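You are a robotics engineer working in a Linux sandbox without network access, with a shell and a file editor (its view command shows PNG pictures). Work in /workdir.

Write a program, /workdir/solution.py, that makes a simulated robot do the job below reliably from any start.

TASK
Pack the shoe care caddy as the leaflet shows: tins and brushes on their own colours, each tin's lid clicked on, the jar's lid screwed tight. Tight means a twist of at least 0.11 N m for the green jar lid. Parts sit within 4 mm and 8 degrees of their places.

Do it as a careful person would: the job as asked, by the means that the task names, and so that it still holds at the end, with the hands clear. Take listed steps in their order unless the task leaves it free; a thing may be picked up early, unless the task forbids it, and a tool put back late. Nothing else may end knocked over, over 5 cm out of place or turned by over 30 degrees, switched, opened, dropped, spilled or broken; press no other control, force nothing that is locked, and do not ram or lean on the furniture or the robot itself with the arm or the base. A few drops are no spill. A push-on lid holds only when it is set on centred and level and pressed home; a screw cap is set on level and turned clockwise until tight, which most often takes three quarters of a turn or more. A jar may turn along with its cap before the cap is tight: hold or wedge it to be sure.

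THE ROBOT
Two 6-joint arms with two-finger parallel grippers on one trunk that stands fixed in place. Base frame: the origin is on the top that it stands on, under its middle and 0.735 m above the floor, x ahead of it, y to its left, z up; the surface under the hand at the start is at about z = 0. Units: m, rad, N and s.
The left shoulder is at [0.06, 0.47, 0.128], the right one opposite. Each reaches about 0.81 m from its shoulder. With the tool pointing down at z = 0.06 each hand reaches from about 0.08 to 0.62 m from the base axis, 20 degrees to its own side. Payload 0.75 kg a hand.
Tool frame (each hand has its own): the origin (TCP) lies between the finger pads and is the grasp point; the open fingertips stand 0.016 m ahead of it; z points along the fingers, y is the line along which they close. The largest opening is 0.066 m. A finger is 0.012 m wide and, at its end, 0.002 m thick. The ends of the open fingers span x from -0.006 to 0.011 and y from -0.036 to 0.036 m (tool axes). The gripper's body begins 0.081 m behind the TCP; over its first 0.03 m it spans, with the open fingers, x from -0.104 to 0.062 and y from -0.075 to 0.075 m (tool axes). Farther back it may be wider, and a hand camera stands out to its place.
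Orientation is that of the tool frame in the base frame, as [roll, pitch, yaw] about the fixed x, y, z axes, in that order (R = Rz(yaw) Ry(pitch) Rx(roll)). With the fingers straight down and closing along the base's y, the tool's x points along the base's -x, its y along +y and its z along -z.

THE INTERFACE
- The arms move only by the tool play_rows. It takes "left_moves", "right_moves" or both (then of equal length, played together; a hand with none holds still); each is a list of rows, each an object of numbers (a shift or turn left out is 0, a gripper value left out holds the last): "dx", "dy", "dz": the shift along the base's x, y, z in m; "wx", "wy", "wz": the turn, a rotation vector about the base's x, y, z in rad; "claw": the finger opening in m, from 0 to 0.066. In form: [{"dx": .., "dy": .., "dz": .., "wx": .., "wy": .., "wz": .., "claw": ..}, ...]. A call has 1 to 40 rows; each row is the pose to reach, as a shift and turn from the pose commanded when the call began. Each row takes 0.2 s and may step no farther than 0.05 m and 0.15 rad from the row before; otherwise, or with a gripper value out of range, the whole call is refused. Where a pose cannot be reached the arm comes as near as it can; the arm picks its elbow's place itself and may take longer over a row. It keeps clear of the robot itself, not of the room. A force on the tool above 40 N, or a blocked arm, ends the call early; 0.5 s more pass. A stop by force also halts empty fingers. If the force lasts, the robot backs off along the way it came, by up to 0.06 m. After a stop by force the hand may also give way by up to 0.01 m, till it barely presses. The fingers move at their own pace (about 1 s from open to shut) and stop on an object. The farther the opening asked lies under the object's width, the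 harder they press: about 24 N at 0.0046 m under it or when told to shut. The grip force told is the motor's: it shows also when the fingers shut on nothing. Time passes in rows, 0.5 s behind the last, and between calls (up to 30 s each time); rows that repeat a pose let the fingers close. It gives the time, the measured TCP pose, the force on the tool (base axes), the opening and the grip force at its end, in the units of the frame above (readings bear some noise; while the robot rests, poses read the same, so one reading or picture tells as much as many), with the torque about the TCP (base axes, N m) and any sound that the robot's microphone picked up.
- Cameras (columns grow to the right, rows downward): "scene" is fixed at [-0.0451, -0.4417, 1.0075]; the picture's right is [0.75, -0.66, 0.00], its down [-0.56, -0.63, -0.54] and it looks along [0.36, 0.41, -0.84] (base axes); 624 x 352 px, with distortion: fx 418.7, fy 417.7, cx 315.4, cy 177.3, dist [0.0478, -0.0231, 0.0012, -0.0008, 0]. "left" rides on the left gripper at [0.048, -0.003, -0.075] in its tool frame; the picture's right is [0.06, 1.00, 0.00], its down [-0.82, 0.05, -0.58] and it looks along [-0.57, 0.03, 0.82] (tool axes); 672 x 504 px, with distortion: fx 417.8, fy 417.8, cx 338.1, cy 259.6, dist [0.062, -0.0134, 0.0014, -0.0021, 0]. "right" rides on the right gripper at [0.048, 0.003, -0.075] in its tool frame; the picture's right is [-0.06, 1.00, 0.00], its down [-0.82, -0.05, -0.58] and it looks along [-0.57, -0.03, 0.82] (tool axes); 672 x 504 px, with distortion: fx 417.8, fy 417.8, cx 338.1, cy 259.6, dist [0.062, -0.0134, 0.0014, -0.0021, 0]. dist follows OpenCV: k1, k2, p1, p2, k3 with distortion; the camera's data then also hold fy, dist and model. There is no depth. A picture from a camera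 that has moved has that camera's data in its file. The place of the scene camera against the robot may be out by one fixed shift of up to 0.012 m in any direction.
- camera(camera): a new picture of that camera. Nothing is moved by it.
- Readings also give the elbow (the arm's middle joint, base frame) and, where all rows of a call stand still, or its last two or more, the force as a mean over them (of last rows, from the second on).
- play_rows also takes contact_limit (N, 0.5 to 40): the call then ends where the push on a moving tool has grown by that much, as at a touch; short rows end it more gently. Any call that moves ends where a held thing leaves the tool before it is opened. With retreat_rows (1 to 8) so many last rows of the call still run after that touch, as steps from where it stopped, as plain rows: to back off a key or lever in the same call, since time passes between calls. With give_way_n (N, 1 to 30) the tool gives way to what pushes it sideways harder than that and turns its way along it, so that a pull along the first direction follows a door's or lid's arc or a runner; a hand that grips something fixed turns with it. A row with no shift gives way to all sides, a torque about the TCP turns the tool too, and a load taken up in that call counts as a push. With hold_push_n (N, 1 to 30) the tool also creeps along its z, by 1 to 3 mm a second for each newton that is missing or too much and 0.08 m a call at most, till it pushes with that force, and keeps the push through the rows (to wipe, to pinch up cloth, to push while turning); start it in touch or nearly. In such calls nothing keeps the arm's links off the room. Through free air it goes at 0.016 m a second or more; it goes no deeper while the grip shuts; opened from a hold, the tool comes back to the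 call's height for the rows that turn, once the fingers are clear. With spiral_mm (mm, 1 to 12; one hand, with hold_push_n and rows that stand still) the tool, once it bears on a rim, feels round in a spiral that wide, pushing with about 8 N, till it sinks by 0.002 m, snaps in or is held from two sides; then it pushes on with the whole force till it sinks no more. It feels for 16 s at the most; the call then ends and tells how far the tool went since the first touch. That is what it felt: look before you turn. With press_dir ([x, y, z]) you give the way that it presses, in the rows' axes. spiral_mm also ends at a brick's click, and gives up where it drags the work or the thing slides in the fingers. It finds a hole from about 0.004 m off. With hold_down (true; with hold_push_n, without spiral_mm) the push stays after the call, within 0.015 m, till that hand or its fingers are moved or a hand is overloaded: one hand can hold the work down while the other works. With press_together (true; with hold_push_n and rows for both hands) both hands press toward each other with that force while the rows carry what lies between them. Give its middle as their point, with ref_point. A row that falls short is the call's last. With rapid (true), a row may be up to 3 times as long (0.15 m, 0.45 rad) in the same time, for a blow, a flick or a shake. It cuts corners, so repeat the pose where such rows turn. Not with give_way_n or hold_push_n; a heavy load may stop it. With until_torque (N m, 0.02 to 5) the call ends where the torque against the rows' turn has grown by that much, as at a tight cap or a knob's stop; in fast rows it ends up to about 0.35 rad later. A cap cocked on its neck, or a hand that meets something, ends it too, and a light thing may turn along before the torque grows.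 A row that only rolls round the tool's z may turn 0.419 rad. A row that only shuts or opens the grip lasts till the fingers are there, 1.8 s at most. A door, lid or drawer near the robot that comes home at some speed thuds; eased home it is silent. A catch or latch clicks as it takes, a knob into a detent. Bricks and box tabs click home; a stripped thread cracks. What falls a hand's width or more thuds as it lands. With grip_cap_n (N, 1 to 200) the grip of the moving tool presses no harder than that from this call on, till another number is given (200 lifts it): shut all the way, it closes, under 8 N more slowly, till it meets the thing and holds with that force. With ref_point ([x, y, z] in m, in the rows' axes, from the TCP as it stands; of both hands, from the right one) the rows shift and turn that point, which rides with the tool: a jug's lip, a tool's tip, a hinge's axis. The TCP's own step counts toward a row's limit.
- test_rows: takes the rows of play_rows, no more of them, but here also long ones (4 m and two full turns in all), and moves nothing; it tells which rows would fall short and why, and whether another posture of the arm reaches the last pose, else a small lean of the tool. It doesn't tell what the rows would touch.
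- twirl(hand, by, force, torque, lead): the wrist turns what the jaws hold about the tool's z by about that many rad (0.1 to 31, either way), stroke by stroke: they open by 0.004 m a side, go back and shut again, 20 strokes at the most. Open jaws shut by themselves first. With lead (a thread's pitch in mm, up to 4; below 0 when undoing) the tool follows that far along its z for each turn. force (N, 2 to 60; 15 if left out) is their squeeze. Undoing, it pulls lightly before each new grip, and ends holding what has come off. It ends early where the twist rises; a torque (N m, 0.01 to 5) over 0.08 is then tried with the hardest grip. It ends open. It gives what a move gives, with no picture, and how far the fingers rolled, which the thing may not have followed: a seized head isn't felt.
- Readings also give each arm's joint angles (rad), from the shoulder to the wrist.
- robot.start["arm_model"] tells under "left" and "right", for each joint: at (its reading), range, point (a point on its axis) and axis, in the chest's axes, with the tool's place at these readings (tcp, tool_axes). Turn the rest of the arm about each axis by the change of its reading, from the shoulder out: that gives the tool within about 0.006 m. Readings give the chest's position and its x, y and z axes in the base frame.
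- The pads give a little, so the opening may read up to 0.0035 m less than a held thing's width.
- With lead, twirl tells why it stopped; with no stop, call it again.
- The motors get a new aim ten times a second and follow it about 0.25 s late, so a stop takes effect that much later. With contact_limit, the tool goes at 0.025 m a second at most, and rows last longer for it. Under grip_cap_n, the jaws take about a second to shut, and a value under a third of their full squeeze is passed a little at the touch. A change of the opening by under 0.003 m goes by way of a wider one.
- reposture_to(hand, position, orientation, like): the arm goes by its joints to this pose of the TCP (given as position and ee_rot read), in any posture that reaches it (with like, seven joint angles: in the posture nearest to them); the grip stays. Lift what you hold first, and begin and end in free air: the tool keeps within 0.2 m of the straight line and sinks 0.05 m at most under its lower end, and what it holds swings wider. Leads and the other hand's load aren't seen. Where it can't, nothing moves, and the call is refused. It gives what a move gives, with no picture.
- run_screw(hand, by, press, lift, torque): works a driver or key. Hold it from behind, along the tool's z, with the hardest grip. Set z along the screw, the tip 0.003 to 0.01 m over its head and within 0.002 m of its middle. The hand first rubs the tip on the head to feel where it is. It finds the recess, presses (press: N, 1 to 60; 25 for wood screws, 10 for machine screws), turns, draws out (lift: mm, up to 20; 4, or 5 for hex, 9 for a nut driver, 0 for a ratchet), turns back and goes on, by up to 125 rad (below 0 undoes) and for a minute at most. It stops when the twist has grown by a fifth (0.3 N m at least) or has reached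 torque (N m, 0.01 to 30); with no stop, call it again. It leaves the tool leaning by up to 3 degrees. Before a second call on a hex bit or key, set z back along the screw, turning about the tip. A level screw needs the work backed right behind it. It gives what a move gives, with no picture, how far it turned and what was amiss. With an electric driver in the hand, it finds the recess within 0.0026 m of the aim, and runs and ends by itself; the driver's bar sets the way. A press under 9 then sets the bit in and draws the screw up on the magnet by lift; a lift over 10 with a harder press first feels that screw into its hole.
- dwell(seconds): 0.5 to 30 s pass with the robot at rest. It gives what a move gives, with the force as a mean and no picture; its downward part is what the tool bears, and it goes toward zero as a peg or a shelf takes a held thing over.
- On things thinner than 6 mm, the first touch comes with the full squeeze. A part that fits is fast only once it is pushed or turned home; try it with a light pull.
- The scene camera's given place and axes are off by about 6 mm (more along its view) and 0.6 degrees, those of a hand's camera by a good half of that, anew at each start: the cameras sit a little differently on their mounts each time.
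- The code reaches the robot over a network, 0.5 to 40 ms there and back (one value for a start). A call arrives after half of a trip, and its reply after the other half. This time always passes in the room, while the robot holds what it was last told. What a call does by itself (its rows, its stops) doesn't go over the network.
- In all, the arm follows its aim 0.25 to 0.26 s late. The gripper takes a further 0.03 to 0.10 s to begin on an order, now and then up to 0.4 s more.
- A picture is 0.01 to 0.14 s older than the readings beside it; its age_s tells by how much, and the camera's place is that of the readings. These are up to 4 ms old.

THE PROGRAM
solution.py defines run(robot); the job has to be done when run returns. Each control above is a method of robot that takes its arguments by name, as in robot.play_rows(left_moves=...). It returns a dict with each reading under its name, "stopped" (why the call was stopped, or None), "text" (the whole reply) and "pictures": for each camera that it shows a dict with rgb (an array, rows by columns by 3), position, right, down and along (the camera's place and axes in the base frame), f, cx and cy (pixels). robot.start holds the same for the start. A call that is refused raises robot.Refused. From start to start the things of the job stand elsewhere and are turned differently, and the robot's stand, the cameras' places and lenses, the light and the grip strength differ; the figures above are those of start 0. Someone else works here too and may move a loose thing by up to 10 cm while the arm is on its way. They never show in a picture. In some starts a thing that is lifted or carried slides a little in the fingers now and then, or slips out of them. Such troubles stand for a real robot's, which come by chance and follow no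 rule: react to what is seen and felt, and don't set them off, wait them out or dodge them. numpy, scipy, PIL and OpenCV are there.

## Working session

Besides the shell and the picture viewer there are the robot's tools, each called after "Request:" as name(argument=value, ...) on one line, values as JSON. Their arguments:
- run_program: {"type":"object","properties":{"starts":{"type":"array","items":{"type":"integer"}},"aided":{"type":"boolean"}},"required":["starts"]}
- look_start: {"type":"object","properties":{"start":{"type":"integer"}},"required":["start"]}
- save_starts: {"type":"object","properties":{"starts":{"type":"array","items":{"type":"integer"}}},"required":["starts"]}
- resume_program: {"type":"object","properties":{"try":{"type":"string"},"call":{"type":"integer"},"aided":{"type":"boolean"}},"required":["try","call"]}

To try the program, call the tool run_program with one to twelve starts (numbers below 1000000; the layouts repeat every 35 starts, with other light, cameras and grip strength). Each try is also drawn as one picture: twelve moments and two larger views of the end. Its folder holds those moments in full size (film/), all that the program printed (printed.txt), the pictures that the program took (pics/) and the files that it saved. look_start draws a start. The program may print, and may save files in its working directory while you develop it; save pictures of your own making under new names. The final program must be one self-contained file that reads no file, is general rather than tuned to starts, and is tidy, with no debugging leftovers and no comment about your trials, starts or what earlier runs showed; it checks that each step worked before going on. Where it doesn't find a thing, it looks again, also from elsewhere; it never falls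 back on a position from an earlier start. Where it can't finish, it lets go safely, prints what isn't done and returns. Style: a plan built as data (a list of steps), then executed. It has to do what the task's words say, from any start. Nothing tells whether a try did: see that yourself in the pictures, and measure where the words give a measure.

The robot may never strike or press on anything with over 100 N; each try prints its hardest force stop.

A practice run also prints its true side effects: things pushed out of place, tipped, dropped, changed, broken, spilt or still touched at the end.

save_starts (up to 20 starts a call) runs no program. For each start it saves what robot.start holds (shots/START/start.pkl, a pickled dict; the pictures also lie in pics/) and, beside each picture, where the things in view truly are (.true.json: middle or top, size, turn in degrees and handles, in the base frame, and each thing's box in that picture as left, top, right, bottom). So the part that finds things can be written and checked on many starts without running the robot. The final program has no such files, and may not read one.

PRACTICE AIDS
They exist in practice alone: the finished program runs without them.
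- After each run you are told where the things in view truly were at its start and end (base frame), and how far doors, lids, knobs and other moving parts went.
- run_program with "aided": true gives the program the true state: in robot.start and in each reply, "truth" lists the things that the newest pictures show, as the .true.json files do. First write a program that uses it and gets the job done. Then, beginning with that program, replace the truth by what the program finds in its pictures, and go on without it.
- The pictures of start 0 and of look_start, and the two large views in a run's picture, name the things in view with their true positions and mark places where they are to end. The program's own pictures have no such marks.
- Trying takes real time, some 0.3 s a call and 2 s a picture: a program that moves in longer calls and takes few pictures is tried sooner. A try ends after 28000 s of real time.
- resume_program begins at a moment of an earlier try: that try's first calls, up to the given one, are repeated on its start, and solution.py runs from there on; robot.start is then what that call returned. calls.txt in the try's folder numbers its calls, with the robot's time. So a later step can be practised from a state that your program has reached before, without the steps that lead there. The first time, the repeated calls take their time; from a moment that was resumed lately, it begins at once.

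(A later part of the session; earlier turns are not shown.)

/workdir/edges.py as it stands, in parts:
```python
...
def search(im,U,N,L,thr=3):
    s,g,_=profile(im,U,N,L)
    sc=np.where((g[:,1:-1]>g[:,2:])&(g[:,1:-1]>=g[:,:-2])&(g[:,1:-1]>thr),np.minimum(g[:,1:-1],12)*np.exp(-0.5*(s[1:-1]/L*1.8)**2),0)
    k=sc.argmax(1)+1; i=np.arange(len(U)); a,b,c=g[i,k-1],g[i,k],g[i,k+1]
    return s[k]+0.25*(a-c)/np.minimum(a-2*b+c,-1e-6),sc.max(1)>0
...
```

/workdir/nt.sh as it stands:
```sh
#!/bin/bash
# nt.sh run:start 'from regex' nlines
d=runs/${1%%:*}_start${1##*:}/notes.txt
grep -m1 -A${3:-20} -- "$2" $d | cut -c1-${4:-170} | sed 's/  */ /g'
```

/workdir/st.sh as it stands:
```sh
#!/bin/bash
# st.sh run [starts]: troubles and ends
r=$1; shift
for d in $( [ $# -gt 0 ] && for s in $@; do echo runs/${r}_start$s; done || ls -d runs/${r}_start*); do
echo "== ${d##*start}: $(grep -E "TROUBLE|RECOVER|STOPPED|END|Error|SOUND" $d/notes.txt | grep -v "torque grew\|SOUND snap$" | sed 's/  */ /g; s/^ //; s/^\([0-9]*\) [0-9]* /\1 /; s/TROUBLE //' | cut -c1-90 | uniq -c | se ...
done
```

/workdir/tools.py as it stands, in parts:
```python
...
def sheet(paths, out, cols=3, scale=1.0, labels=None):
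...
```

```bash
cd /workdir; mkdir -p bak/c7b; cp src/*.py bak/c7b/; ./st.sh 021 | cut -c1-800; grep -h -B1 -A9 -m1 creep runs/021_start35/notes.txt | cut -c1-110| sed 's/  */ /g'
```

```text
== 35: 72 first dauber is not where it was;182 second dauber does not go in;197 RECOVER FAILED second dauber is not where it was;209 SOUND thud;428 beige brush is not where it was;468 the grip does not suit the place;603 yellow lid is not where it was;721 END cpu 110.42; 
== 36: 202 first dauber is not where it was;235 STOPPED stopped in row 6 (right hand): the force on the tool passed its limit at 41 N ;235 stopped in row 6 (right hand): the force on the tool passed its limit at 41 N (the rea;239 second dauber is not where it was;337 eraser does not go in;339 RECOVER FAILED no room for the eraser;341 RECOVER FAILED no room for the eraser;343 RECOVER FAILED no room for the eraser;345 RECOVER FAILED no room for the eraser;347 RECOVER FAILED no room for the eraser;349 RECOVER FAILED no room for the eraser;350 END cpu 100.24; Stopped: a hand cannot be freed;Not done: place eraser;Not done: place stick;Not done: place black brush;Not done: place beige brush;Not done: place red tin;Not done: place blue tin;Not done: place yellow tin;Not done: place red lid;Not d
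== 37: 78 first dauber is not where it was;90 second dauber is not in the fingers;4x 95 second dauber is out of reach;230 red tin is not where it was;442 END cpu 114.21; Not done: place second dauber;
== 40: 55 STOPPED stopped in row 8 (right hand): the force on the tool passed its limit at 40 N (;55 stopped in row 8 (right hand): the force on the tool passed its limit at 40 N (the read;59 first dauber is not where it was;151 eraser is not where it was;363 blue lid has not clicked on;380 blue lid does not go in;396 RECOVER FAILED blue lid does not go in;413 RECOVER FAILED blue lid does not go in;459 blue lid has not clicked on;491 blue lid has not clicked on;623 END cpu 100.89; 
== 42: 172 first dauber is not where it was;207 SOUND thud;268 second dauber is not where it was;308 SOUND thud;728 jar is not to be found;830 jar is not to be found;932 jar is not to be found;1034 jar is not to be found;1136 jar is not to be found;1147 END cpu 263.97; Not done: place jar;Not done: place jar lid;Not done: screw jar lid;
== 47: 56 STOPPED stopped in row 8 (right hand): the force on the tool passed its limit at 40 N (;56 stopped in row 8 (right hand): the force on the tool passed its limit at 40 N (the read;60 first dauber is not where it was;128 second dauber is not where it was;135 SOUND thud;195 STOPPED stopped in row 11 (right hand): the held thing left the tool; the commanded po;195 SOUND thud;195 stopped in row 11 (right hand): the held thing left the tool; the commanded pose is no;196 SOUND thud;307 second dauber is not to be found;418 second dauber is not to be found;422 second dauber is out of reach;803 END cpu 177.45; Not done: place second dauber;
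== 51: 67 first dauber is not where it was;103 SOUND thud, thud;146 STOPPED stopped in row 10 (right hand): the force on the tool passed its limit at 40 N;146 stopped in row 10 (right hand): the force on the tool passed its limit at 40 N (the re;150 second dauber is not where it was;3x 154 second dauber is out of reach;245 eraser does not go in;652 END cpu 135.49; Not done: place second dauber;
== 56: 111 second dauber is not where it was;144 SOUND thud;265 second dauber is not where it was;367 black brush is not where it was;499 the hand does not get to the black brush;569 blue tin does not go in;676 STOPPED stopped in row 4 (left hand): the held thing left the tool; the commanded pose;676 stopped in row 4 (left hand): the held thing left the tool; the commanded pose is now ;744 jar does not go in;832 END cpu 126.96; 
== 61: 61 first dauber is not in the fingers;110 second dauber is not where it was;144 SOUND thud, thud, thud;213 STOPPED stopped in row 1 (right hand): the held thing left the tool; the commanded pos;213 stopped in row 1 (right hand): the held thing left the tool; the commanded pose is now;264 STOPPED stopped in row 9 (right hand): the held thing left the tool; the commanded pos;264 stopped in row 9 (right hand): the held thing left the tool; the commanded pose is now;330 beige brush has shifted;372 beige brush does not go in;388 RECOVER FAILED beige brush does not go in;437 beige brush does not go in;684 END cpu 119.55; 
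== 64: 95 STOPPED stopped in row 6 (right hand): the force on the tool passed its limit at 40 N (;95 stopped in row 6 (right hand): the force on the tool passed its limit at 40 N (the read;100 second dauber is not where it was;163 horn does not go in;175 RECOVER FAILED horn is not where it was;187 STOPPED stopped in row 4 (left hand): the held thing left the tool; the commanded pose;187 stopped in row 4 (left hand): the held thing left the tool; the commanded pose is now ;203 horn is not in the fingers;257 STOPPED stopped in row 11 (right hand): the force on the tool passed its limit at 44 N;257 stopped in row 11 (right hand): the force on the tool passed its limit at 44 N (the re;258 stick is out of reach;3x 259 stick is out of reach;261 black brush has shifted;278 out of reach;339 black 
 694 1788 STOPPED stopped in row 15 (right hand): the torque grew by the amount asked; the commanded pose i
 695 1789 creep 1553.00 1561.00 0.044
 696 1791 creep 1576.00 1581.00 0.005
 697 1792 creep 1593.00 1601.00 0.064
 698 1794 creep 1613.00 1621.00 0.114
 699 1796 creep 1634.00 1641.00 0.054
 700 1798 creep 1655.00 1661.00 0.031
 701 1800 creep 1674.00 1681.00 0.090
 702 1801 creep 1691.00 1701.00 0.150
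 703 1803 creep 1710.00 1721.00 0.180
 704 1804 creep 1728.00 1741.00 0.201
```

```bash
cd /workdir && ./nt.sh 021:40 "STEP place first" 12 200; ./nt.sh 021:47 "STEP place first" 10 200;  ./nt.sh 021:35 "STEP place first" 18 200; ./nt.sh 021:37 "STEP place first" 30 170
```

```text
 52 141 STEP place first dauber
 52 141 LEG first dauber right 0.91 from [ 66.2 -412.8 8.2] z [ 0. -0. -100.] to [-255. 60. 0.]
 54 180 refit p1 first dauber cad 0.79 sh 0.74 od 2.49 move [ -0.7 0.1 0.3 -14.8 66.2 37. ] err [-0. 0.1 0.3] tilt 4/4
 55 182 STOPPED stopped in row 8 (right hand): the force on the tool passed its limit at 40 N (the readings are from after the
 55 182 TROUBLE stopped in row 8 (right hand): the force on the tool passed its limit at 40 N (the readings are from after the stop); the commanded pose is now the measured one
 56 185 STEP place first dauber
 56 185 LEG first dauber right 0.92 from [ 65.6 -412.7 8.4] z [ -6.5 -1.6 -99.8] to [-240. -60. 0.]
 59 196 refit p2 first dauber cad 1.00 sh 0.04 od -1.86 move [ 2.4 -1.8 -0.4 16.3 -66. -0.1] err [-54.1 -6.5 42. ] tilt 0/86
 59 196 TROUBLE first dauber is not where it was
 59 196 STEP place first dauber
 63 207 LEG first dauber right 4.02 from [ 70.4 -412.5 15.5] z [ 3.2 26.2 -96.4] to [-269.9 -145.9 6.6]
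 66 220 refit p3 first dauber cad 0.89 sh 0.75 od 2.74 move [-0.3 0.5 -0.7 7. -5.7 1.7] err [-0.3 0.4 -0. ] tilt 86/86
 70 233 at grip [-1.5 -0.4 0.7 -2. -0. -1.7]
 52 139 STEP place first dauber
 52 139 LEG first dauber right 0.91 from [ -48.9 -240.6 8.1] z [ 0.1 -0.1 -100. ] to [-180. 0. 0.]
 55 179 refit p1 first dauber cad 1.00 sh 0.74 od 2.48 move [ -0.4 0.1 -0.1 -31.2 35.3 3.2] err [-0.6 0.3 -0.1] tilt 3/3
 56 181 STOPPED stopped in row 8 (right hand): the force on the tool passed its limit at 40 N (the readings are from after the
 56 181 TROUBLE stopped in row 8 (right hand): the force on the tool passed its limit at 40 N (the readings are from after the stop); the commanded pose is now the measured one
 57 184 STEP place first dauber
 57 184 LEG first dauber right 0.92 from [ -49.4 -240.4 7.9] z [ -3.5 -3.2 -99.9] to [-240. 0. 0.]
 60 194 refit p2 first dauber cad 1.00 sh 0.26 od -0.51 move [ 13.3 14.1 -0.5 66.6 217.2 -73.6] err [-17.1 -26.6 39.7] tilt 15/86
 60 194 TROUBLE first dauber is not where it was
 60 194 STEP place first dauber
 64 204 LEG beige brush right 2.28 from [ 27. -262.8 8. ] z [ 0. -0. -100.] to [-225. -220. 0.]
 52 142 STEP place first dauber
 52 142 LEG first dauber left 0.16 from [155.4 96.2 8.2] z [ 20.4 -16. -96.6] to home
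 55 179 refit p1 first dauber cad 0.96 sh 0.67 od 0.34 move [ 0.2 -1.4 -0. -0.8 1.4 14.5] err [ 0.6 -1.3 0.1] tilt 0/0
 57 185 at grip [-1.1 1.2 0.8 -1.8 -6.4 -0.1]
 58 186 closed 15.00 13.00 33.00
 61 194 held p2 first dauber cad 0.94 sh 0.67 od -0.26 move [-0.2 0.5 1.3 0.9 -6. -0.9] err [ 0.1 -0.3 0.9] tilt 0/0
 63 198 held p3 first dauber cad 0.90 sh 0.70 od -0.48 move [-0.1 0.3 0.7 -3.4 -6. -0.1] err [-0.3 0.3 0.9] tilt 0/0
 63 198 lower 38.00 miss [ -1. -3.2 -37.9 1.8 5.6 0. ] tool [-1.2 -2.8 0.8]
 65 201 held p4 first dauber cad 0.94 sh 0.71 od -0.24 move [-0.1 0.1 0.2 -1.2 -1.3 -0.3] err [-1. 0.7 1.4] tilt 0/1
 65 201 lower 38.00 miss [ 0.2 -0.8 -37.4 -0.5 -4. 0. ] tool [-0.3 -0.6 0.9]
 67 205 held p5 first dauber cad 0.89 sh 0.75 od -0.19 move [ 0.9 -0.8 -0.3 -4.9 -4.4 -2.1] err [ 0.2 -0.2 1.6] tilt 0/1
 67 205 lower 27.00 miss [ -1.4 1.3 -27.6 2.9 5.2 0. ] tool [-0.5 0.7 -0.9]
 69 209 held p6 first dauber cad 0.82 sh 0.69 od -0.66 move [ 0.2 -0. -0.1 4.1 1.2 -0.8] err [ 0.6 -0.7 1.2] tilt 0/2
 69 209 down [-1.9 0.8 -1.2 2.3 6.5 0. ]
 72 214 refit p7 first dauber cad 0.86 sh 0.21 od 0.36 move [ 14.6 -8.2 -7.4 21.5 52.2 345.7] err [ 20. -14.6 -31.4] tilt 3/6
 72 214 TROUBLE first dauber is not where it was
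 72 214 STEP place first dauber
 76 223 STEP place second dauber
 76 223 LEG second dauber right 1.53 from [157.4 -67.9 8.1] z [ 69.4 13.7 -70.7] to home
 52 139 STEP place first dauber
 52 139 LEG first dauber left 0.16 from [153.3 107.1 8. ] z [ 19.9 -16.6 -96.6] to home
 55 171 refit p1 first dauber cad 0.87 sh 0.70 od 0.75 move [-0.2 0.4 0.1 0.5 1.4 20.9] err [0.2 0.6 0.1] tilt 0/0
 57 177 at grip [-0.4 1.9 -0. -0.2 -0.5 2.5]
 58 178 closed 15.70 13.00 32.60
 61 185 held p2 first dauber cad 0.96 sh 0.75 od -0.61 move [ -0.4 -1.7 1.5 -13.6 12.1 -0.6] err [ 0.1 -0.3 -0.1] tilt 1/1
 63 189 held p3 first dauber cad 0.89 sh 0.69 od -0.02 move [ -0.4 0.5 1.2 -5.5 -10. -0.4] err [-0.8 0.4 1.9] tilt 0/0
 63 189 lower 38.00 miss [ 1.4 -3.3 -39.9 1.2 8.3 0. ] tool [ 0.9 -2.6 -0.7]
 65 193 held p4 first dauber cad 0.90 sh 0.65 od -0.28 move [ 0.1 -0. -0.3 2. 2. 0.1] err [-0.4 0.3 1.1] tilt 0/0
 65 193 lower 38.00 miss [ -0.5 0.6 -36.1 -1. -0.5 0. ] tool [-0.4 0.5 1.6]
 67 197 held p5 first dauber cad 0.93 sh 0.69 od -0.41 move [-2.6 1.8 1.1 4.6 11.1 -0.6] err [-1.4 1.4 1.9] tilt 1/1
 67 197 lower 27.00 miss [ 1.4 3.2 -33.9 11.2 0. 0. ] tool [-0.4 4. -5.8]
 69 200 held p6 first dauber cad 0.91 sh 0.70 od -0.06 move [ 0.1 -0. 0.1 -1.3 -2.8 -0.2] err [-1.6 1.4 1.9] tilt 0/2
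 69 200 lower 38.00 miss [ 0.7 -1.5 -37.9 -1.2 -1.9 0. ] tool [ 0.6 -1.4 0.2]
 71 204 held p7 first dauber cad 0.91 sh 0.63 od -0.57 move [-0.2 0.3 0.1 3.1 0.4 0.1] err [-1.9 1.7 1.8] tilt 0/2
 71 204 lower 27.00 miss [ -0. -1. -26.8 -7.2 -1.6 0. ] tool [-0.3 -0.5 0.3]
 73 208 held p8 first dauber cad 0.84 sh 0.59 od -0.23 move [ 0.4 -0.3 0. -5.2 -5.3 -0.5] err [-2.6 1.4 2.3] tilt 0/1
 73 208 down [ 1.1 -1.2 -2.3 2.6 7.8 0. ]
 75 210 held p9 first dauber cad 0.85 sh 0.63 od -0.02 move [-0.4 0.5 0. 7.7 5. 0.2] err [-1.7 1.4 2.3] tilt 1/1
 75 210 down [ 1. -1.2 -2.3 4.3 13.1 0. ]
 78 214 refit p10 first dauber cad 0.88 sh 0.24 od -1.00 move [ 1.1 -0.5 -2.2 11.6 16.3 -0.5] err [ 3.2 -3.6 -27.9] tilt 0/7
 78 214 TROUBLE first dauber is not where it was
 78 214 STEP place first dauber
 82 223 STEP place second dauber
 82 223 LEG second dauber right 1.49 from [143.3 -73.9 8. ] z [ 18.2 18.5 -96.6] to [-180. -40. 0.]
 85 236 refit p11 second dauber cad 0.81 sh 0.75 od 1.60 move [-0.1 0.3 -0.2 1.6 0.1 -6.8] err [ 0.2 0.3 -0.2] tilt 0/0
 89 248 at grip [-0.3 -0.4 -0.2 -1.7 -2.5 1.4]
 90 250 closed 0.00 13.00 26.30
 90 250 TROUBLE second dauber is not in the fingers
 91 251 STEP place second dauber
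 95 257 TROUBLE second dauber is out of reach
```

```bash
cd /workdir && cat > nl.sh <<'E'
#!/bin/bash
# nl.sh run:start from to [regex] : notes between call numbers
awk -v a=$2 -v b=$3 '$1>=a && $1<=b' runs/${1%%:*}_start${1##*:}/notes.txt | grep -E "${4:-.}" | sed 's/  */ /g; s/^ //; s/^\([0-9]*\) [0-9]* /\1 /; s/\[ /[/g; s/ \]/]/g' | cut -c1-${5:-150}
E
chmod +x nl.sh; ./nl.sh 021:35 76 130 | head -40
```

```text
76 STEP place second dauber
76 LEG second dauber right 1.53 from [157.4 -67.9 8.1] z [69.4 13.7 -70.7] to home
80 refit p8 second dauber cad 0.77 sh 0.83 od 1.85 move [0.4 0.3 -0. 0.3 0.6 59.4] err [0.8 0.4 0.1] tilt 0/0
84 at grip [-0.1 -0.2 0.3 2.7 -0.7 0.1]
85 closed 11.50 13.00 32.90
88 held p9 second dauber cad 0.96 sh 0.46 od 2.32 move [-0.3 -0.6 0.8 -1.8 -0.2 -0.1] err [-0.3 0.2 0.1] tilt 1/1
90 held p10 second dauber cad 0.88 sh 0.48 od 2.57 move [0.1 -0.2 0.2 -4.8 -0. 0.5] err [0.5 -0.2 0.5] tilt 1/1
90 lower 38.00 miss [0.7 4. -32.5 16.4 -3.7 0.] tool [0.6 3.1 5.6]
92 held p11 second dauber cad 0.88 sh 0.45 od 2.44 move [0. -0. 0.1 0.6 0.3 0.2] err [-0.2 0.1 -0.2] tilt 0/0
92 lower 38.00 miss [0.4 -0. -35.8 1.4 -2.6 0.] tool [0.3 -0.2 2.3]
94 held p12 second dauber cad 0.90 sh 0.48 od 2.56 move [-0. -0. 0.1 -0.6 -0.3 -0.6] err [-0. 0.3 0.1] tilt 1/0
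94 lower 27.00 miss [-1.3 0.3 -32.1 -6.6 6.2 0.] tool [-1. 0.7 -4.9]
96 held p13 second dauber cad 0.91 sh 0.48 od 2.49 move [-0.1 -0.1 0.3 -0.5 0.3 -0.4] err [0.4 0.2 0.] tilt 0/0
96 lower 27.00 miss [-0.7 -0.4 -35. -3.9 6.3 0.] tool [-0.4 -0.3 -7.6]
98 held p14 second dauber cad 0.95 sh 0.48 od 2.60 move [0.8 1. 0.1 9.1 -12. 0.4] err [-0.1 0.9 1.2] tilt 1/0
98 lower 27.00 miss [-0.5 -0.4 -28.2 -9.6 10.9 0.] tool [0.2 0.6 -1.1]
100 held p15 second dauber cad 0.97 sh 0.36 od 2.71 move [2. 2.8 -0.4 43.5 -29.5 0.4] err [0.9 0.9 0.5] tilt 5/4
100 down [-1.4 -2.2 -4.7 -63.7 48.2 0.]
102 held p16 second dauber cad 0.89 sh 0.39 od 2.68 move [1.1 1.4 0.2 15.2 -13.4 0.4] err [1.2 2.5 0.7] tilt 7/4
102 down [-3.3 -4.3 -2.1 -92.8 78. 0.]
105 refit p17 second dauber cad 0.85 sh 0.52 od 2.01 move [-3.4 -5. 5.9 -58.8 53.2 -86.1] err [-1.7 -1.2 8.] tilt 2/0
105 LEG second dauber left 0.02 from [74.8 69.3 30.] z [3. 3. -99.9] to home
109 refit p18 second dauber cad 0.89 sh 0.69 od 2.27 move [1.1 0.7 -7.9 -28.7 -14.9 -134.1] err [0.5 0.3 0.1] tilt 3/2
112 at grip [-0.2 0.9 1.5 -0.7 -5.2 -2.1]
113 closed 14.40 13.00 32.50
117 held p19 second dauber cad 1.00 sh 0.68 od 1.47 move [-0.4 -0.5 0.8 7.6 5.1 0.9] err [0.3 1.1 0.2] tilt 4/4
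119 held p20 second dauber cad 0.84 sh 0.70 od 1.57 move [-0. 0. -0.2 -0.8 0.4 0.7] err [0.7 0.8 0.2] tilt 0/0
119 lower 38.00 miss [1.3 -1.1 -34.2 -4.7 -0.6 0.] tool [1.3 -0.7 3.7]
121 held p21 second dauber cad 0.80 sh 0.74 od 1.66 move [-1.8 -0.2 0.2 -5.9 22.7 0.2] err [0.3 1.2 -0.] tilt 1/1
121 lower 27.00 miss [1.7 1.4 -32. 12.4 -19.5 0.] tool [0.1 0.8 -4.8]
123 held p22 second dauber cad 0.76 sh 0.72 od 1.75 move [0. -0.6 0.3 -4.9 1.1 -0.1] err [0.9 0.6 0.8] tilt 0/1
123 lower 27.00 miss [0.6 0.4 -26.8 0.4 -8.6 0.] tool [0.1 0.1 0.5]
125 held p23 second dauber cad 0.76 sh 0.64 od 2.17 move [0.4 1. 0.1 10.4 -6.4 0.1] err [0.2 0.4 0.3] tilt 0/0
125 down [0.6 0.3 -0.3 -5.4 4.7 0.]
128 refit p24 second dauber cad 0.80 sh 0.58 od 2.43 move [1.8 -1.8 17.5 -26.3 -52.2 -49.1] err [0.3 2. -6.3] tilt 3/3
128 LEG second dauber left 0.02 from [76.2 67.9 39.8] z [5.6 -2.2 -99.8] to home
```

```bash
cd /workdir && ./nl.sh 021:36 239 339 "LEG|TROUBLE|closed|refit|lower|down" | awk '/eraser/{f=1} f' | head -48
```

```text
309 LEG eraser right 4.44 from [-211.4 -162.9 11.2] z [-43. 48.5 -76.2] to home
311 refit p45 eraser cad 0.93 sh 0.55 od 2.08 move [1.9 -0.7 1. -1.6 -17.9 -8.] err [-5.8 6.2 0.9] tilt 84/95
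314 closed 38.90 40.00 33.00
319 lower 38.00 miss [-16. 1.7 -45.6 -0.7 309.4 -5.4] tool [1.7 2.4 0.9]
321 lower 38.00 miss [0.5 -0.5 -38.7 -0.8 -18.5 11.7] tool [-0.6 -0.4 -0.1]
323 lower 27.00 miss [-1.4 0.3 -30.5 1.8 -6.4 2.3] tool [-1.7 0.2 -3.7]
325 lower 27.00 miss [-1.1 -0.2 -30.4 -2. 3. -1.7] tool [-1. -0.1 -3.5]
327 down [12.6 0.6 -34.2 -1. -412.1 -17.4]
329 down [0.1 0.4 -23.1 -30.2 -329.8 -33.5]
331 lower 38.00 miss [1.5 0.3 -36.9 -4.5 -7. -14.] tool [1.4 0.7 0.9]
333 lower 27.00 miss [-0. 1.6 -28. 3.6 18.7 -3.8] tool [0.1 1.7 0.2]
335 down [14.8 0.6 -31.3 -17.2 -478.6 -6.9]
337 down [13.5 2.3 -23.4 -12. -654.8 -22.9]
337 TROUBLE eraser does not go in
```

```bash
cd /workdir && ./nl.sh 021:36 314 329 "held"; cat vm.py | head -20; python3 vm.py run=021 36:45,46,47,49,50,51,52,53 out=330
```

```text
317 held p46 eraser cad 0.83 sh 0.56 od 1.02 move [1.3 -0.7 2.1 -5.2 -22.3 -5.1] err [-0.4 0. -7.6] tilt 2/178
319 held p47 eraser cad 0.92 sh 0.50 od 2.75 move [17.9 1. 8.5 6.8 -313.4 7.7] err [9.2 0.3 0.2] tilt 18/178
321 held p48 eraser cad 0.81 sh 0.72 od 1.26 move [-1.2 0.1 0.6 -1.2 20.2 -5.] err [8. 0.5 -1.3] tilt 1/160
323 held p49 eraser cad 0.89 sh 0.66 od 1.22 move [-0.7 -0.1 -0.3 -3.4 16.7 -1.2] err [7.6 0.8 -1.5] tilt 0/162
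325 held p50 eraser cad 0.82 sh 0.59 od 1.23 move [-0.3 0.1 -0.2 2. 6.2 0.2] err [7. 0.2 -1.6] tilt 0/163
327 held p51 eraser cad 0.71 sh 0.58 od 1.89 move [-24.8 -1.5 8.9 -30.2 462.8 15.5] err [-3. -0.6 2.8] tilt 24/150
329 held p52 eraser cad 0.77 sh 0.48 od 2.38 move [1.2 0.2 0.1 8.2 -36.7 1.4] err [-1.7 -0.1 -0.5] tilt 19/133
from vw import *
o=dict(a.split('=') for a in sys.argv[1:] if '=' in a); by={t.name:t for t in parts_list()}; ims=[];lab=[]; run=o.get('run','019'); cache={}
for a in sys.argv[1:]:
    if '=' in a: continue
    s,ns=a.split(':'); D=cache.setdefault(s,views(run+':'+s))
    for n in map(int,ns.split(',')):
        d=D[n]; ims.append(zoom(mk(d),by[d['name']].shape,d['frame'],int(o.get('out',400)),int(o.get('draw',1)),margin=int(o.get('margin',14)))); lab.append('%s:%d'%(s,n))
sheet(ims,'v/a.png',int(o.get('cols',4)),labels=lab)
```

View /workdir/v/a.png

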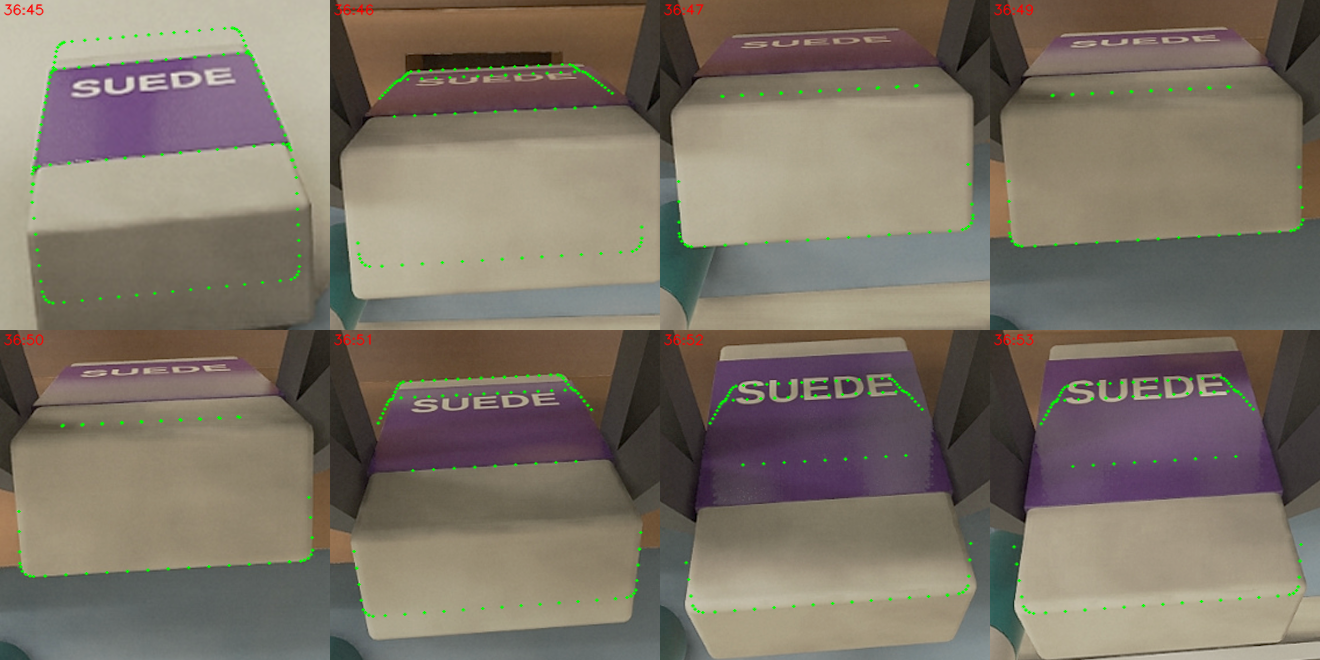

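```bash
cd /workdir && ./nl.sh 021:40 335 382 "STEP|LEG|TROUBLE|closed|refit|lower|down|press|SOUND" | head -40; ./nl.sh 021:40 440 520 "STEP|LEG|TROUBLE|closed|refit|press|SOUND" | head -32
```

```text
335 SOUND snap
335 press 14 snap
337 refit p95 red lid cad 0.99 sh 0.85 od 1.73 move [-0.3 0.1 -0.4 -15.8 12.6 3.] err [0.5 0.3 -0.4] tilt 1/0
337 STEP place blue lid
337 LEG blue lid left 0.91 from [-150.7 272.9 8.2] z [4.8 6.7 -99.7] to home
340 refit p96 blue lid cad 1.00 sh 0.81 od 2.39 move [-0. 0.6 -0.5 -1.8 -6.5 4.9] err [-0.2 0.5 -0.6] tilt 18/17
343 closed 53.20 53.60 23.40
349 lower 12.50 miss [1.1 1.4 -12.4 -3.5 -2.9 0.] tool [1. 1.4 0.2]
351 lower 1.50 miss [1. -1. -3.5 3.9 -1.2 0.] tool [0.9 -1.1 -1.9]
353 down [1.5 -1.1 0.5 3.5 0.4 0.]
356 refit p101 blue lid cad 0.99 sh 0.80 od 1.80 move [0.5 0.4 -0.2 3.8 -1.7 -7.1] err [0.1 0.9 -0.1] tilt 0/0
356 STEP click blue lid
358 refit p102 blue lid cad 0.97 sh 0.80 od 1.22 move [-0.2 -0.5 0.2 3.6 10.8 0.4] err [-0. 0.4 0.1] tilt 1/0
361 SOUND snap
361 press 8 snap
363 refit p103 blue lid cad 0.92 sh 0.94 od 2.31 move [-2.1 1.9 -6.1 -3.8 -8.5 -8.] err [-2.2 2.3 -6.] tilt 0/0
363 TROUBLE blue lid has not clicked on
363 STEP place blue lid
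363 LEG blue lid left 0.85 from [-62.2 42.3 31.] z [-0. 0. -100.] to home
365 refit p104 blue lid cad 0.95 sh 0.80 od 1.27 move [2.4 -2.2 4.9 -47.6 -22. -150.7] err [0.1 0.3 -1.1] tilt 3/0
369 closed 53.20 53.60 23.70
374 lower 12.50 miss [-0.4 -0.4 -13.5 4.7 4.7 0.] tool [-0.4 -0.4 -1.]
376 lower 1.50 miss [-0.8 -0.9 -5.3 141.6 -154.3 0.] tool [-1.4 -1.6 -3.2]
378 lower 12.50 miss [2. 0.4 -12. -5.1 18. 0.] tool [2.2 0.5 0.4]
380 lower 1.50 miss [-0.4 -0.6 -5. 78. -99.6 0.] tool [-1.1 -1.2 -3.2]
380 TROUBLE blue lid does not go in
447 refit p138 blue lid cad 0.99 sh 0.69 od 1.37 move [0.1 -0.2 0.1 -4.8 6.2 -12.] err [0.5 0.8 -0.2] tilt 0/0
447 STEP click blue lid
449 refit p139 blue lid cad 0.99 sh 0.94 od 1.78 move [0.4 1.6 -5.7 3.4 -4. -24.2] err [1. 2.4 -6.] tilt 0/0
455 press 8 
456 press 14 
457 press 20 
459 refit p140 blue lid cad 0.96 sh 1.00 od 1.61 move [1.2 -1.1 -0. -0.1 -0. -23.2] err [1.1 2.3 -6.] tilt 0/0
459 TROUBLE blue lid has not clicked on
459 STEP place blue lid
459 LEG blue lid right 1.12 from [-57.9 41.3 31.] z [19.7 16.7 -96.6] to home
462 refit p141 blue lid cad 0.94 sh 0.83 od 1.59 move [-0.7 -1.3 6.2 -2. 2.5 -14.2] err [0.4 1. 0.2] tilt 0/0
465 closed 52.80 53.60 23.70
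479 refit p147 blue lid cad 0.95 sh 0.81 od 1.85 move [0.2 0.3 -0.3 -0.9 -1.8 13.6] err [0. 1. 0.2] tilt 0/0
479 STEP click blue lid
483 refit p148 blue lid cad 0.95 sh 0.72 od 1.74 move [-0.2 -0.3 0. -1.9 0.8 6.5] err [-0.2 0.8 0.2] tilt 0/0
487 press 8 
488 press 14 
489 press 20 
491 refit p149 blue lid cad 1.00 sh 0.74 od 1.51 move [-1.3 1.3 -6.2 1.4 -3.2 -32.] err [-0.5 1. -6.] tilt 0/0
491 TROUBLE blue lid has not clicked on
491 STEP place blue lid
491 LEG blue lid right 1.17 from [-60.5 42. 31.] z [18.4 18.2 -96.6] to home
495 refit p150 blue lid cad 0.94 sh 0.81 od 1.66 move [0.9 -1. 6.2 -2.1 3.5 -142.6] err [0.4 0.1 0.2] tilt 0/0
498 closed 52.80 53.60 24.10
512 refit p156 blue lid cad 0.93 sh 0.82 od 1.85 move [0.2 -0.3 -0.5 17.9 2.1 -8.7] err [0.5 0.5 -0.1] tilt 0/0
512 STEP click blue lid
515 refit p157 blue lid cad 0.98 sh 0.75 od 1.68 move [0.1 -0.3 0.3 -0.1 -0.5 16.4] err [0.6 0.3 0.2] tilt 0/0
518 press 8 
519 press 14 
520 press 20 
```

```bash
cd /workdir && F="LEG|TROUBLE|closed|refit|lower|down|press|SOUND|at grip"; ./nl.sh 021:37 222 236 "$F" | tail -6; echo; ./nl.sh 021:35 596 609 "$F"| tail -5; echo; ./nl.sh 021:40 140 156 "$F" | tail -5; echo; ./nl.sh 021:35 405 485 "$F" | grep -v "lower"
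```

```text
227 refit p59 beige brush cad 0.91 sh 1.00 od 2.55 move [-0.1 0.8 -0.9 -0.7 52.4 0.7] err [0.2 0.1 1.] tilt 0/0
227 LEG red tin left 0.41 from [24.9 331.6 8.] z [0. 0.1 -100.] to home
230 refit p60 red tin cad 1.00 sh 0.07 od -0.96 move [-21.7 26.7 0. -0.9 0.3 43.3] err [25.1 -19.7 0.] tilt 0/0
230 TROUBLE red tin is not where it was
234 LEG red tin left 0.38 from [-21.8 377.7 8.] z [0. -0. -100.] to home
236 refit p61 red tin cad 0.00 sh 0.76 od 2.25 move [0. -0.3 0.1 -1.6 0.2 1.6] err [0.2 -0.6 0.] tilt 0/0

601 LEG yellow lid left 0.95 from [-154.9 303.3 7.3] z [-0.8 -0. -100.] to home
603 refit p169 yellow lid cad 1.00 sh 0.01 od -1.99 move [-1.9 -0.4 -0. 7.1 -0.4 5.2] err [84. -16.2 7.1] tilt 15/0
603 TROUBLE yellow lid is not where it was
607 LEG yellow lid left 3.01 from [-241.6 318.7 0.] z [-21.3 45.3 -86.6] to home
609 refit p170 yellow lid cad 0.61 sh 0.61 od 2.90 move [-0.5 0.5 -0.1 -1. -0. 5.5] err [-0.2 0.2 -0.] tilt 0/0

148 refit p30 horn cad 0.91 sh 0.86 od 2.85 move [1.4 0.8 1. -6.9 -9.6 13.7] err [0.1 0.3 0.3] tilt 1/0
148 LEG eraser right 2.07 from [-120.2 -461.8 0.1] z [-24.7 7.7 -96.6] to home
151 refit p31 eraser cad 0.82 sh 0.95 od -0.57 move [0.2 -0.1 -0.1 0. 0.3 6.3] err [0. 0. -0.] tilt 0/0
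151 TROUBLE eraser is not where it was
155 LEG eraser right 2.12 from [-119.9 -461.4 0.1] z [-0.1 0. -100.] to home

407 down [-1.4 1.4 0.8 -17.6 -7.7 3.9]
410 refit p106 black brush cad 0.90 sh 0.96 od 0.54 move [0.3 0.8 -1.9 -19.1 135.2 3.5] err [-0.3 0.4 0.1] tilt 0/0
410 LEG beige brush right 4.03 from [178.8 -289.6 18.9] z [18.5 3.2 -98.2] to [-231.9 -144. 15.7]
413 refit p107 beige brush cad 0.98 sh 0.91 od 2.61 move [2.1 0.6 -2.8 -46.9 -2.8 -45.1] err [0.5 -0.1 -0.7] tilt 79/81
415 at grip [0.2 -1.8 0.3 3. 4.7 -0.]
416 closed 33.30 34.00 33.10
428 refit p111 beige brush cad 0.92 sh 0.21 od 2.04 move [-10.9 -13.2 -9. 142.5 -62.1 119.2] err [-0.6 -6.3 3.8] tilt 21/0
428 TROUBLE beige brush is not where it was
433 LEG beige brush right 0.68 from [-238.2 -147.2 0.3] z [0. -0. -100.] to home
436 refit p112 beige brush cad 0.91 sh 0.98 od 2.99 move [-0.2 1.1 1.1 6.1 2.5 -0.6] err [-0.4 1.8 1.4] tilt 0/0
438 at grip [-0.2 0.9 0.7 8.5 -0.6 1.2]
439 closed 39.00 40.00 32.70
458 down [0.9 0. -1.1 0.9 -6.2 1.9]
461 refit p122 beige brush cad 0.83 sh 1.00 od 2.35 move [0.2 0.8 -0.8 2.4 41.8 0.2] err [-0.7 -0.3 1.4] tilt 0/0
461 LEG red tin left 0.44 from [91.5 453.6 5.2] z [1. -18.4 -98.3] to home
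464 refit p123 red tin cad 0.77 sh 0.86 od 2.00 move [0. -0.8 0.2 -39.5 4.9 -7.3] err [-0.5 0.2 0.2] tilt 13/12
466 at grip [-0.5 0.7 -1.2 -2.5 2.5 5.6]
467 closed 48.60 50.00 33.30
468 TROUBLE the grip does not suit the place
478 down [-0.9 0.8 -0.9 11.3 -4. 0.]
481 refit p129 red tin cad 0.00 sh 0.66 od 1.98 move [1.1 -0.2 -0.8 10.7 -1.1 11.7] err [-0. -0. 0.1] tilt 0/0
481 LEG red tin left 0.41 from [-253.1 78.9 0.1] z [-0.3 -0.1 -100.] to home
483 refit p130 red tin cad 0.00 sh 0.67 od 1.91 move [-0.7 0.8 -0. 0.6 -0.5 -5.5] err [-0.8 0.7 0.1] tilt 0/0
```

```bash
cd /workdir && F="LEG|TROUBLE|closed|refit|lower|down|press|SOUND|at grip"; ./nl.sh 021:51 150 156 "$F"; ./nl.sh 021:51 190 246 "$F" 110 | head -30
```

```text
150 refit p13 second dauber cad 0.75 sh 0.32 od -0.44 move [13.4 -27.8 6.1 -250.1 132.7 -119.9] err [26.4 -76.3 44.2] tilt 18/84
150 TROUBLE second dauber is not where it was
154 TROUBLE second dauber is out of reach
154 TROUBLE second dauber is out of reach
154 TROUBLE second dauber is out of reach
154 LEG horn right 2.44 from [94.6 -340.6 12.5] z [74.1 -0.1 -67.1] to home
156 refit p14 horn cad 0.90 sh 1.00 od 2.93 move [-0. -0.5 0.2 0.8 -5.9 -2.] err [-0.3 -0.2 0.6] tilt 3/2
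192 at grip [0.4 -0.2 -0.3 1. 2.6 -2.4]
193 closed 19.10 20.00 26.60
200 lower 6.00 miss [-0.6 -1.3 -5.6 3.2 -4.1 -5.] tool [-0.9 -1.5 0.4]
202 lower -1.50 miss [0.3 -0.2 -0.2 0.4 -2.6 4.6] tool [0.4 -0.1 -1.6]
205 refit p31 eraser cad 0.46 sh 0.95 od 2.51 move [0.8 0.3 -0.1 0.6 -2.3 -5.4] err [0.3 0.3 0.2] tilt 90/90
205 LEG eraser right 3.62 from [-269. 145.6 20.2] z [-34.8 61.6 -70.7] to home
209 refit p32 eraser cad 0.00 sh 0.86 od 1.07 move [3. -2.4 -0.1 -1.1 1.9 -6.8] err [3.1 -2.1 0.1] tilt 90/90
212 at grip [-0.8 0.1 0.8 4.4 0.9 5.4]
213 closed 19.10 20.00 26.80
219 lower 38.00 miss [1. 1.2 -34.5 3.5 0.5 3.2] tool [1. 1. 3.4]
221 lower 27.00 miss [-0.9 -2. -32.7 -4.7 4.5 4.2] tool [-0.7 -1.1 -6.6]
223 lower 27.00 miss [-0.3 0.8 -31.4 -1.1 9.4 2.6] tool [0.1 0.9 -4.5]
225 lower 27.00 miss [-2.5 -0.8 -32.8 -8.4 5.6 1.9] tool [-2.1 -0.3 -5.9]
227 lower 38.00 miss [1.1 0.3 -35.8 14.1 3.9 -1.] tool [1.3 -0.4 2.]
229 lower 27.00 miss [0.1 0.4 -32.6 6.1 6.6 0.5] tool [0.4 0.1 -5.7]
231 lower 27.00 miss [0.3 -0. -32.7 1.7 5.6 -0.5] tool [0.7 -0.1 -5.7]
233 lower 27.00 miss [-0.5 -0.3 -32.2 -4.4 0. 1.7] tool [-0.5 -0.1 -5.1]
235 lower 27.00 miss [-0.5 1.7 -33.3 6.9 -5.3 -1.5] tool [-0.7 1.3 -6.1]
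237 lower 27.00 miss [0.7 0.7 -32.6 6.2 -6.1 -2.] tool [0.4 0.4 -5.7]
239 lower 27.00 miss [-0.5 0.2 -32.4 5.2 -10. 0.2] tool [-1. -0. -5.3]
241 lower 27.00 miss [0.9 0. -32.6 2. 1.3 -2.1] tool [0.9 -0.1 -5.7]
243 lower 27.00 miss [-0.6 -0. -32.7 8.2 2.4 -1.4] tool [-0.5 -0.5 -5.6]
245 lower 27.00 miss [-0.1 0.3 -32.4 5.3 -7.7 2.5] tool [-0.4 0.1 -5.4]
245 TROUBLE eraser does not go in
```

```bash
cd /workdir && F="LEG|TROUBLE|closed|refit|at grip"; ./nl.sh 021:56 330 575 "$F" 140 | head -50
```

```text
338 refit p88 eraser cad 0.90 sh 0.97 od 2.71 move [0.3 2. -0.8 9.1 -16.2 2.6] err [-0.5 -0.3 0.6] tilt 0/0
338 LEG stick right 0.00 from [118.4 -470.1 0.1] z [0.1 -0.1 -100.] to home
340 refit p89 stick cad 0.84 sh 0.97 od 1.59 move [-1.3 -0.3 -0.1 4. 2.3 18.3] err [-1.8 -0.5 -0.] tilt 0/0
342 at grip [0.8 0.6 -0.2 1.6 -0.3 1.7]
343 closed 24.40 26.00 28.30
365 refit p99 stick cad 0.95 sh 1.00 od 1.62 move [-1. 0.6 -0.8 9.7 29.3 10.9] err [-0.6 0.2 1.7] tilt 0/0
365 LEG black brush right 2.54 from [-95.6 -327.7 8.] z [-0.1 -0.1 -100.] to [-225. -140. 0.]
367 refit p100 black brush cad 1.00 sh 0.00 od -1.82 move [0. 0. 0. 0.8 -1.4 0.] err [-31.5 -86.7 0.] tilt 0/0
367 TROUBLE black brush is not where it was
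371 LEG black brush right 2.60 from [-63.6 -240.7 7.9] z [-0. 0.2 -100.] to [-240. -180. 0.]
373 refit p101 black brush cad 0.99 sh 0.98 od 2.83 move [-0.2 0.6 -0. -2.2 0.1 -6.9] err [0.2 0.9 -0.1] tilt 0/0
375 at grip [-1.3 -0.2 -0.2 -2.2 -0.1 -4.2]
376 closed 38.90 40.00 27.90
386 refit p105 black brush cad 0.52 sh 1.00 od 2.61 move [-0.2 0.2 0.4 2.6 -2. -0.3] err [0. -0.5 -0.1] tilt 0/0
386 LEG black brush left 1.11 from [-240.9 -179.4 -0.1] z [-0.1 -25.8 -96.6] to home
389 refit p106 black brush cad 0.81 sh 1.00 od 2.53 move [-0.1 0.1 0.1 -0.6 0.4 3.6] err [-0.1 -0.3 0.] tilt 0/0
391 at grip [1. 1.5 0. -1.1 2.6 1.]
392 closed 38.90 40.00 27.80
409 refit p113 black brush cad 0.94 sh 0.80 od 0.61 move [4. -0.6 -1.2 -5.7 -38.3 13.3] err [1.8 -1.4 1.9] tilt 11/0
409 LEG black brush left 1.39 from [15. 77.4 24.2] z [18.5 -1.3 -98.3] to home
411 refit p114 black brush cad 0.96 sh 0.73 od 0.37 move [0.6 1.5 -1.7 -20.6 -2.3 -12.6] err [2.3 0.5 0.2] tilt 11/0
413 at grip [-0.2 0.2 0.6 1.5 -0.9 -3.]
414 closed 41.20 40.00 27.80
492 refit p152 black brush cad 0.85 sh 0.84 od 0.58 move [0.2 3.2 -0.4 21.2 11.4 5.4] err [-2.7 3.5 2.5] tilt 8/0
492 LEG black brush left 1.49 from [12.7 81.3 24.7] z [13.9 -1.5 -99.] to home
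494 refit p153 black brush cad 0.93 sh 0.92 od 0.44 move [-0.7 -2.9 -2.8 19.6 145.5 12.3] err [-0.9 0.2 -0.1] tilt 0/0
499 at grip [0.7 -3.5 9.9 -16.3 -16.7 -2.6]
499 TROUBLE the hand does not get to the black brush
500 LEG beige brush right 0.67 from [6.1 -348.1 8.1] z [0.1 0. -100.] to home
503 refit p154 beige brush cad 1.00 sh 0.98 od 2.84 move [-0.7 0.1 1.4 12.1 12.5 -3.4] err [-0.4 -0.2 1.5] tilt 1/0
505 at grip [-0.8 0.9 -0.1 -1.6 -1. -5.2]
506 closed 39.10 40.00 27.80
521 refit p160 beige brush cad 0.92 sh 1.00 od 2.53 move [0. 0.8 -0.5 -2.3 49.9 0.2] err [-1.5 0.3 1.4] tilt 0/0
521 LEG red tin left 0.49 from [255.9 292.7 0.1] z [0.1 -0. -100.] to home
524 refit p161 red tin cad 0.88 sh 0.87 od 2.10 move [-0.5 -0.8 -0.1 2. 1.2 13.7] err [-0.6 -1.1 -0.] tilt 0/0
526 at grip [-1.2 0.3 1.5 0.9 0.6 1.9]
527 closed 48.40 50.00 27.80
548 refit p170 red tin cad 0.59 sh 0.85 od 1.94 move [-0.1 0.3 -0.8 -2.2 -21.7 1.5] err [-0. -0.3 -0.7] tilt 0/0
548 LEG blue tin left 0.42 from [115.4 326.6 8.] z [0.1 -0.1 -100.] to home
551 refit p171 blue tin cad 0.95 sh 0.94 od 1.88 move [1.2 0.1 -0.5 1.8 0.2 8.6] err [-0.4 0.7 -0.5] tilt 0/0
553 at grip [0.3 -0.7 1.6 -0.4 -0. -3.2]
554 closed 48.10 50.00 27.60
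569 TROUBLE blue tin does not go in
```

```bash
cd /workdir && ./nl.sh 021:51 229 245 held | cut -d' ' -f1-9,16-; ./nl.sh 021:56 554 569 "held|lower|down"; ./nl.sh 021:56 715 745 "LEG|closed|held|lower|down" | tail -12
```

```text
229 held p39 eraser cad 0.95 sh 0.83 od -6.9 -0.4] err [0.8 0.8 0.6] tilt 1/2
231 held p40 eraser cad 0.95 sh 0.83 od -3.7 0.9] err [0.5 1.1 0.7] tilt 0/2
233 held p41 eraser cad 0.97 sh 0.82 od -2.1 0.1] err [0.5 0.2 0.2] tilt 0/3
235 held p42 eraser cad 0.96 sh 0.93 od 8.5 1.6] err [0.6 0.5 1.3] tilt 0/3
237 held p43 eraser cad 0.96 sh 0.94 od 5.8 -0.7] err [0.4 0.5 0.6] tilt 1/2
239 held p44 eraser cad 0.94 sh 0.94 od 5.6 4.2] err [0.8 -0. 0.4] tilt 1/3
241 held p45 eraser cad 0.95 sh 0.94 od 0.8 -0.4] err [0.1 0. 0.6] tilt 0/2
243 held p46 eraser cad 0.97 sh 0.93 od 0.8 -0.5] err [0.5 0.3 0.7] tilt 0/2
245 held p47 eraser cad 0.91 sh 0.92 od 4.8 1.8] err [0.3 -0.2 0.4] tilt 1/2
557 held p172 blue tin cad 0.60 sh 0.74 od 1.76 move [0.1 0.1 -0.8 -1.9 2.8 1.4] err [-0.6 -0.1 -0.6] tilt 2/1
559 held p173 blue tin cad 0.59 sh 0.77 od 1.68 move [-0. 0. -0. 1.1 0.7 0.3] err [-0.3 -0.8 0.1] tilt 0/1
559 lower 15.00 miss [-0.7 -2.3 -13.1 -3.8 -3.3 0.] tool [-0.8 -2.2 1.9]
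561 held p174 blue tin cad 0.64 sh 0.66 od 1.80 move [-1.2 -0.7 0.2 -38.4 70.8 -0.9] err [-0.5 -0.3 0.6] tilt 4/4
561 lower 4.00 miss [1.3 1.8 -7.6 42.3 -65.2 0.] tool [0.2 0.9 -3.4]
563 held p175 blue tin cad 0.59 sh 0.74 od 1.75 move [-0. 0.2 -0. 10. 0.1 -2.8] err [-0.3 -0.2 0.9] tilt 1/1
563 lower 15.00 miss [0.4 -1. -14.9 -14. -1.9 0.] tool [0.3 -0.6 0.1]
565 held p176 blue tin cad 0.59 sh 0.62 od 1.97 move [-0.9 -0.7 1.3 -43.5 69. -2.3] err [0.6 -0. 1.3] tilt 5/7
565 lower 4.00 miss [0.1 1.6 -7.4 49.5 -66.1 0.] tool [-0.7 0.7 -2.]
567 held p177 blue tin cad 0.48 sh 0.52 od 2.26 move [-1. -0.3 -0. -7.8 21.5 3.5] err [-0.3 -0. 0.5] tilt 6/10
567 down [-0.8 1.8 -4.6 66.2 -78.4 0.]
569 held p178 blue tin cad 0.51 sh 0.66 od 1.90 move [-6. -3.5 3.2 -263.4 411.9 -49.7] err [-2.5 -1.4 1.3] tilt 34/5
569 down [5.7 5.8 -5.1 333.7 -487.2 0.]
734 held p233 jar cad 0.65 sh 0.99 od 1.07 move [0. 0. 0. -0.2 -0.3 0.6] err [-0.2 0.1 0.1] tilt 0/0
734 lower 4.00 miss [0.2 -1.1 -9.6 -3.2 -0.9 7.1] tool [0.2 -1. -5.5]
736 held p234 jar cad 0.70 sh 0.99 od 1.03 move [-0. -0.1 -0.1 -0.8 0.3 -0.4] err [-0.7 -0.2 -0.5] tilt 0/0
736 lower 4.00 miss [0.7 1.2 -9. 0.4 -1.2 -1.8] tool [0.7 1.1 -5.1]
738 held p235 jar cad 0.68 sh 0.99 od 0.82 move [-0. 0. 0.1 0.2 0.1 0.1] err [-0.3 -0.1 -0.2] tilt 0/0
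738 lower 4.00 miss [0.3 -0.9 -9.3 -2.6 -0.7 2.9] tool [0.3 -0.8 -5.2]
740 held p236 jar cad 0.62 sh 0.99 od 1.04 move [0. 0.1 0. 3.1 0.3 0.4] err [-0.3 0.6 1.] tilt 0/0
740 lower 4.00 miss [-0.7 0.4 -10.5 -1.9 0.7 -4.9] tool [-0.7 0.4 -6.5]
742 held p237 jar cad 0.54 sh 0.99 od 0.97 move [-0. 0. 0. 0.9 0.1 -0.2] err [-0.4 -0.6 0.2] tilt 0/0
742 lower 4.00 miss [0.4 -0.4 -9.7 -0.5 1. 5.] tool [0.4 -0.4 -5.7]
744 held p238 jar cad 0.44 sh 0.98 od 1.02 move [-0. -0.1 -0. -1. 0.5 -0.] err [-0.7 -0.2 0.1] tilt 0/0
744 lower 4.00 miss [-0.3 0.2 -9.6 1.6 -0. -5.3] tool [-0.3 0.1 -5.6]
```

```bash
cd /workdir && cat > pv.py <<'E'
import sys,cv2
from tools import sheet
run=sys.argv[1]; ims=[];lab=[]; o=dict(a.split('=') for a in sys.argv[2:] if '=' in a)
for a in sys.argv[2:]:
    if '=' in a: continue
    s,ns=a.split(':')
    for n in ns.split(','):
        im=cv2.imread('runs/%s_start%s/p%03d.jpg'%(run,s,int(n))); k=float(o.get('k',1)); ims.append(cv2.resize(im,None,fx=k,fy=k,interpolation=cv2.INTER_AREA)); lab.append(s+':'+n)
sheet(ims,'v/a.png',int(o.get('cols',2)),labels=lab)
E
python3 pv.py 021 56:173,236; python3 - <<'E'
import glob,re,collections
A=collections.defaultdict(list); S=collections.defaultdict(list)
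for f in sorted(glob.glob('/workdir/runs/021_start*/notes.txt')):
    name=None;n=0
    for l in open(f):
        m=re.search(r'LEG (.*?) (left|right)',l)
        if m: name=m.group(1) if l.strip().endswith('home') else None; n=0
        m=re.search(r'lower ([-\d.]+)',l)
        if m and name and float(m.group(1)) in (27,4,1.5): n+=1
        if name and n and (' down' in l or 'TROUBLE' in l or 'refit' in l): A[name.split()[-1] if name!='jar lid' else 'jl'].append(n); n=0
        m=re.search(r'held.* cad ([\d.]+)',l)
        if m and name: S[f[-13:-10]].append(float(m.group(1)))
for k,v in A.items(): print(k,sorted(v))
import numpy as np
print({k:'%.2f'%(np.array(v)<.75).mean() for k,v in S.items()})
E
```

```text
dauber [1, 1, 1, 1, 1, 1, 1, 1, 1, 1, 1, 2, 2, 2, 2, 2, 2, 2, 3, 4, 12]
horn [1, 1, 1, 1, 1, 1, 2, 2, 2, 2, 4, 12]
eraser [1, 2, 2, 2, 2, 2, 2, 2, 3, 4, 5, 12]
stick [1, 1, 1, 1, 1, 2, 2, 3]
brush [1, 1, 1, 1, 1, 1, 1, 1, 1, 1, 1, 1, 1, 1, 1, 1, 1, 1, 1, 1, 1, 1, 1, 1, 1, 1, 1, 1, 1, 1, 1, 1, 2, 2, 2, 2, 2, 3, 3, 3, 3, 3, 3, 4, 4, 9, 12]
tin [1, 1, 1, 1, 1, 1, 1, 1, 1, 1, 1, 2, 2, 2, 2, 2, 2, 2, 2, 2, 2, 2, 2, 3, 3, 3, 3, 4]
lid [1, 1, 1, 1, 1, 1, 1, 1, 1, 1, 1, 1, 1, 1, 1, 1, 1, 1, 1, 1, 1, 1, 1, 1, 1, 1, 1, 1, 1, 2, 2, 2, 2]
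jar [2, 2, 2, 2, 2, 3, 3, 10, 12]
jl [1, 1, 1, 1, 1, 1, 1, 1]
{'t35': '0.06', 't36': '0.32', 't37': '0.10', 't40': '0.15', 't42': '0.02', 't47': '0.14', 't51': '0.05', 't56': '0.42', 't61': '0.20', 't64': '0.03'}
```

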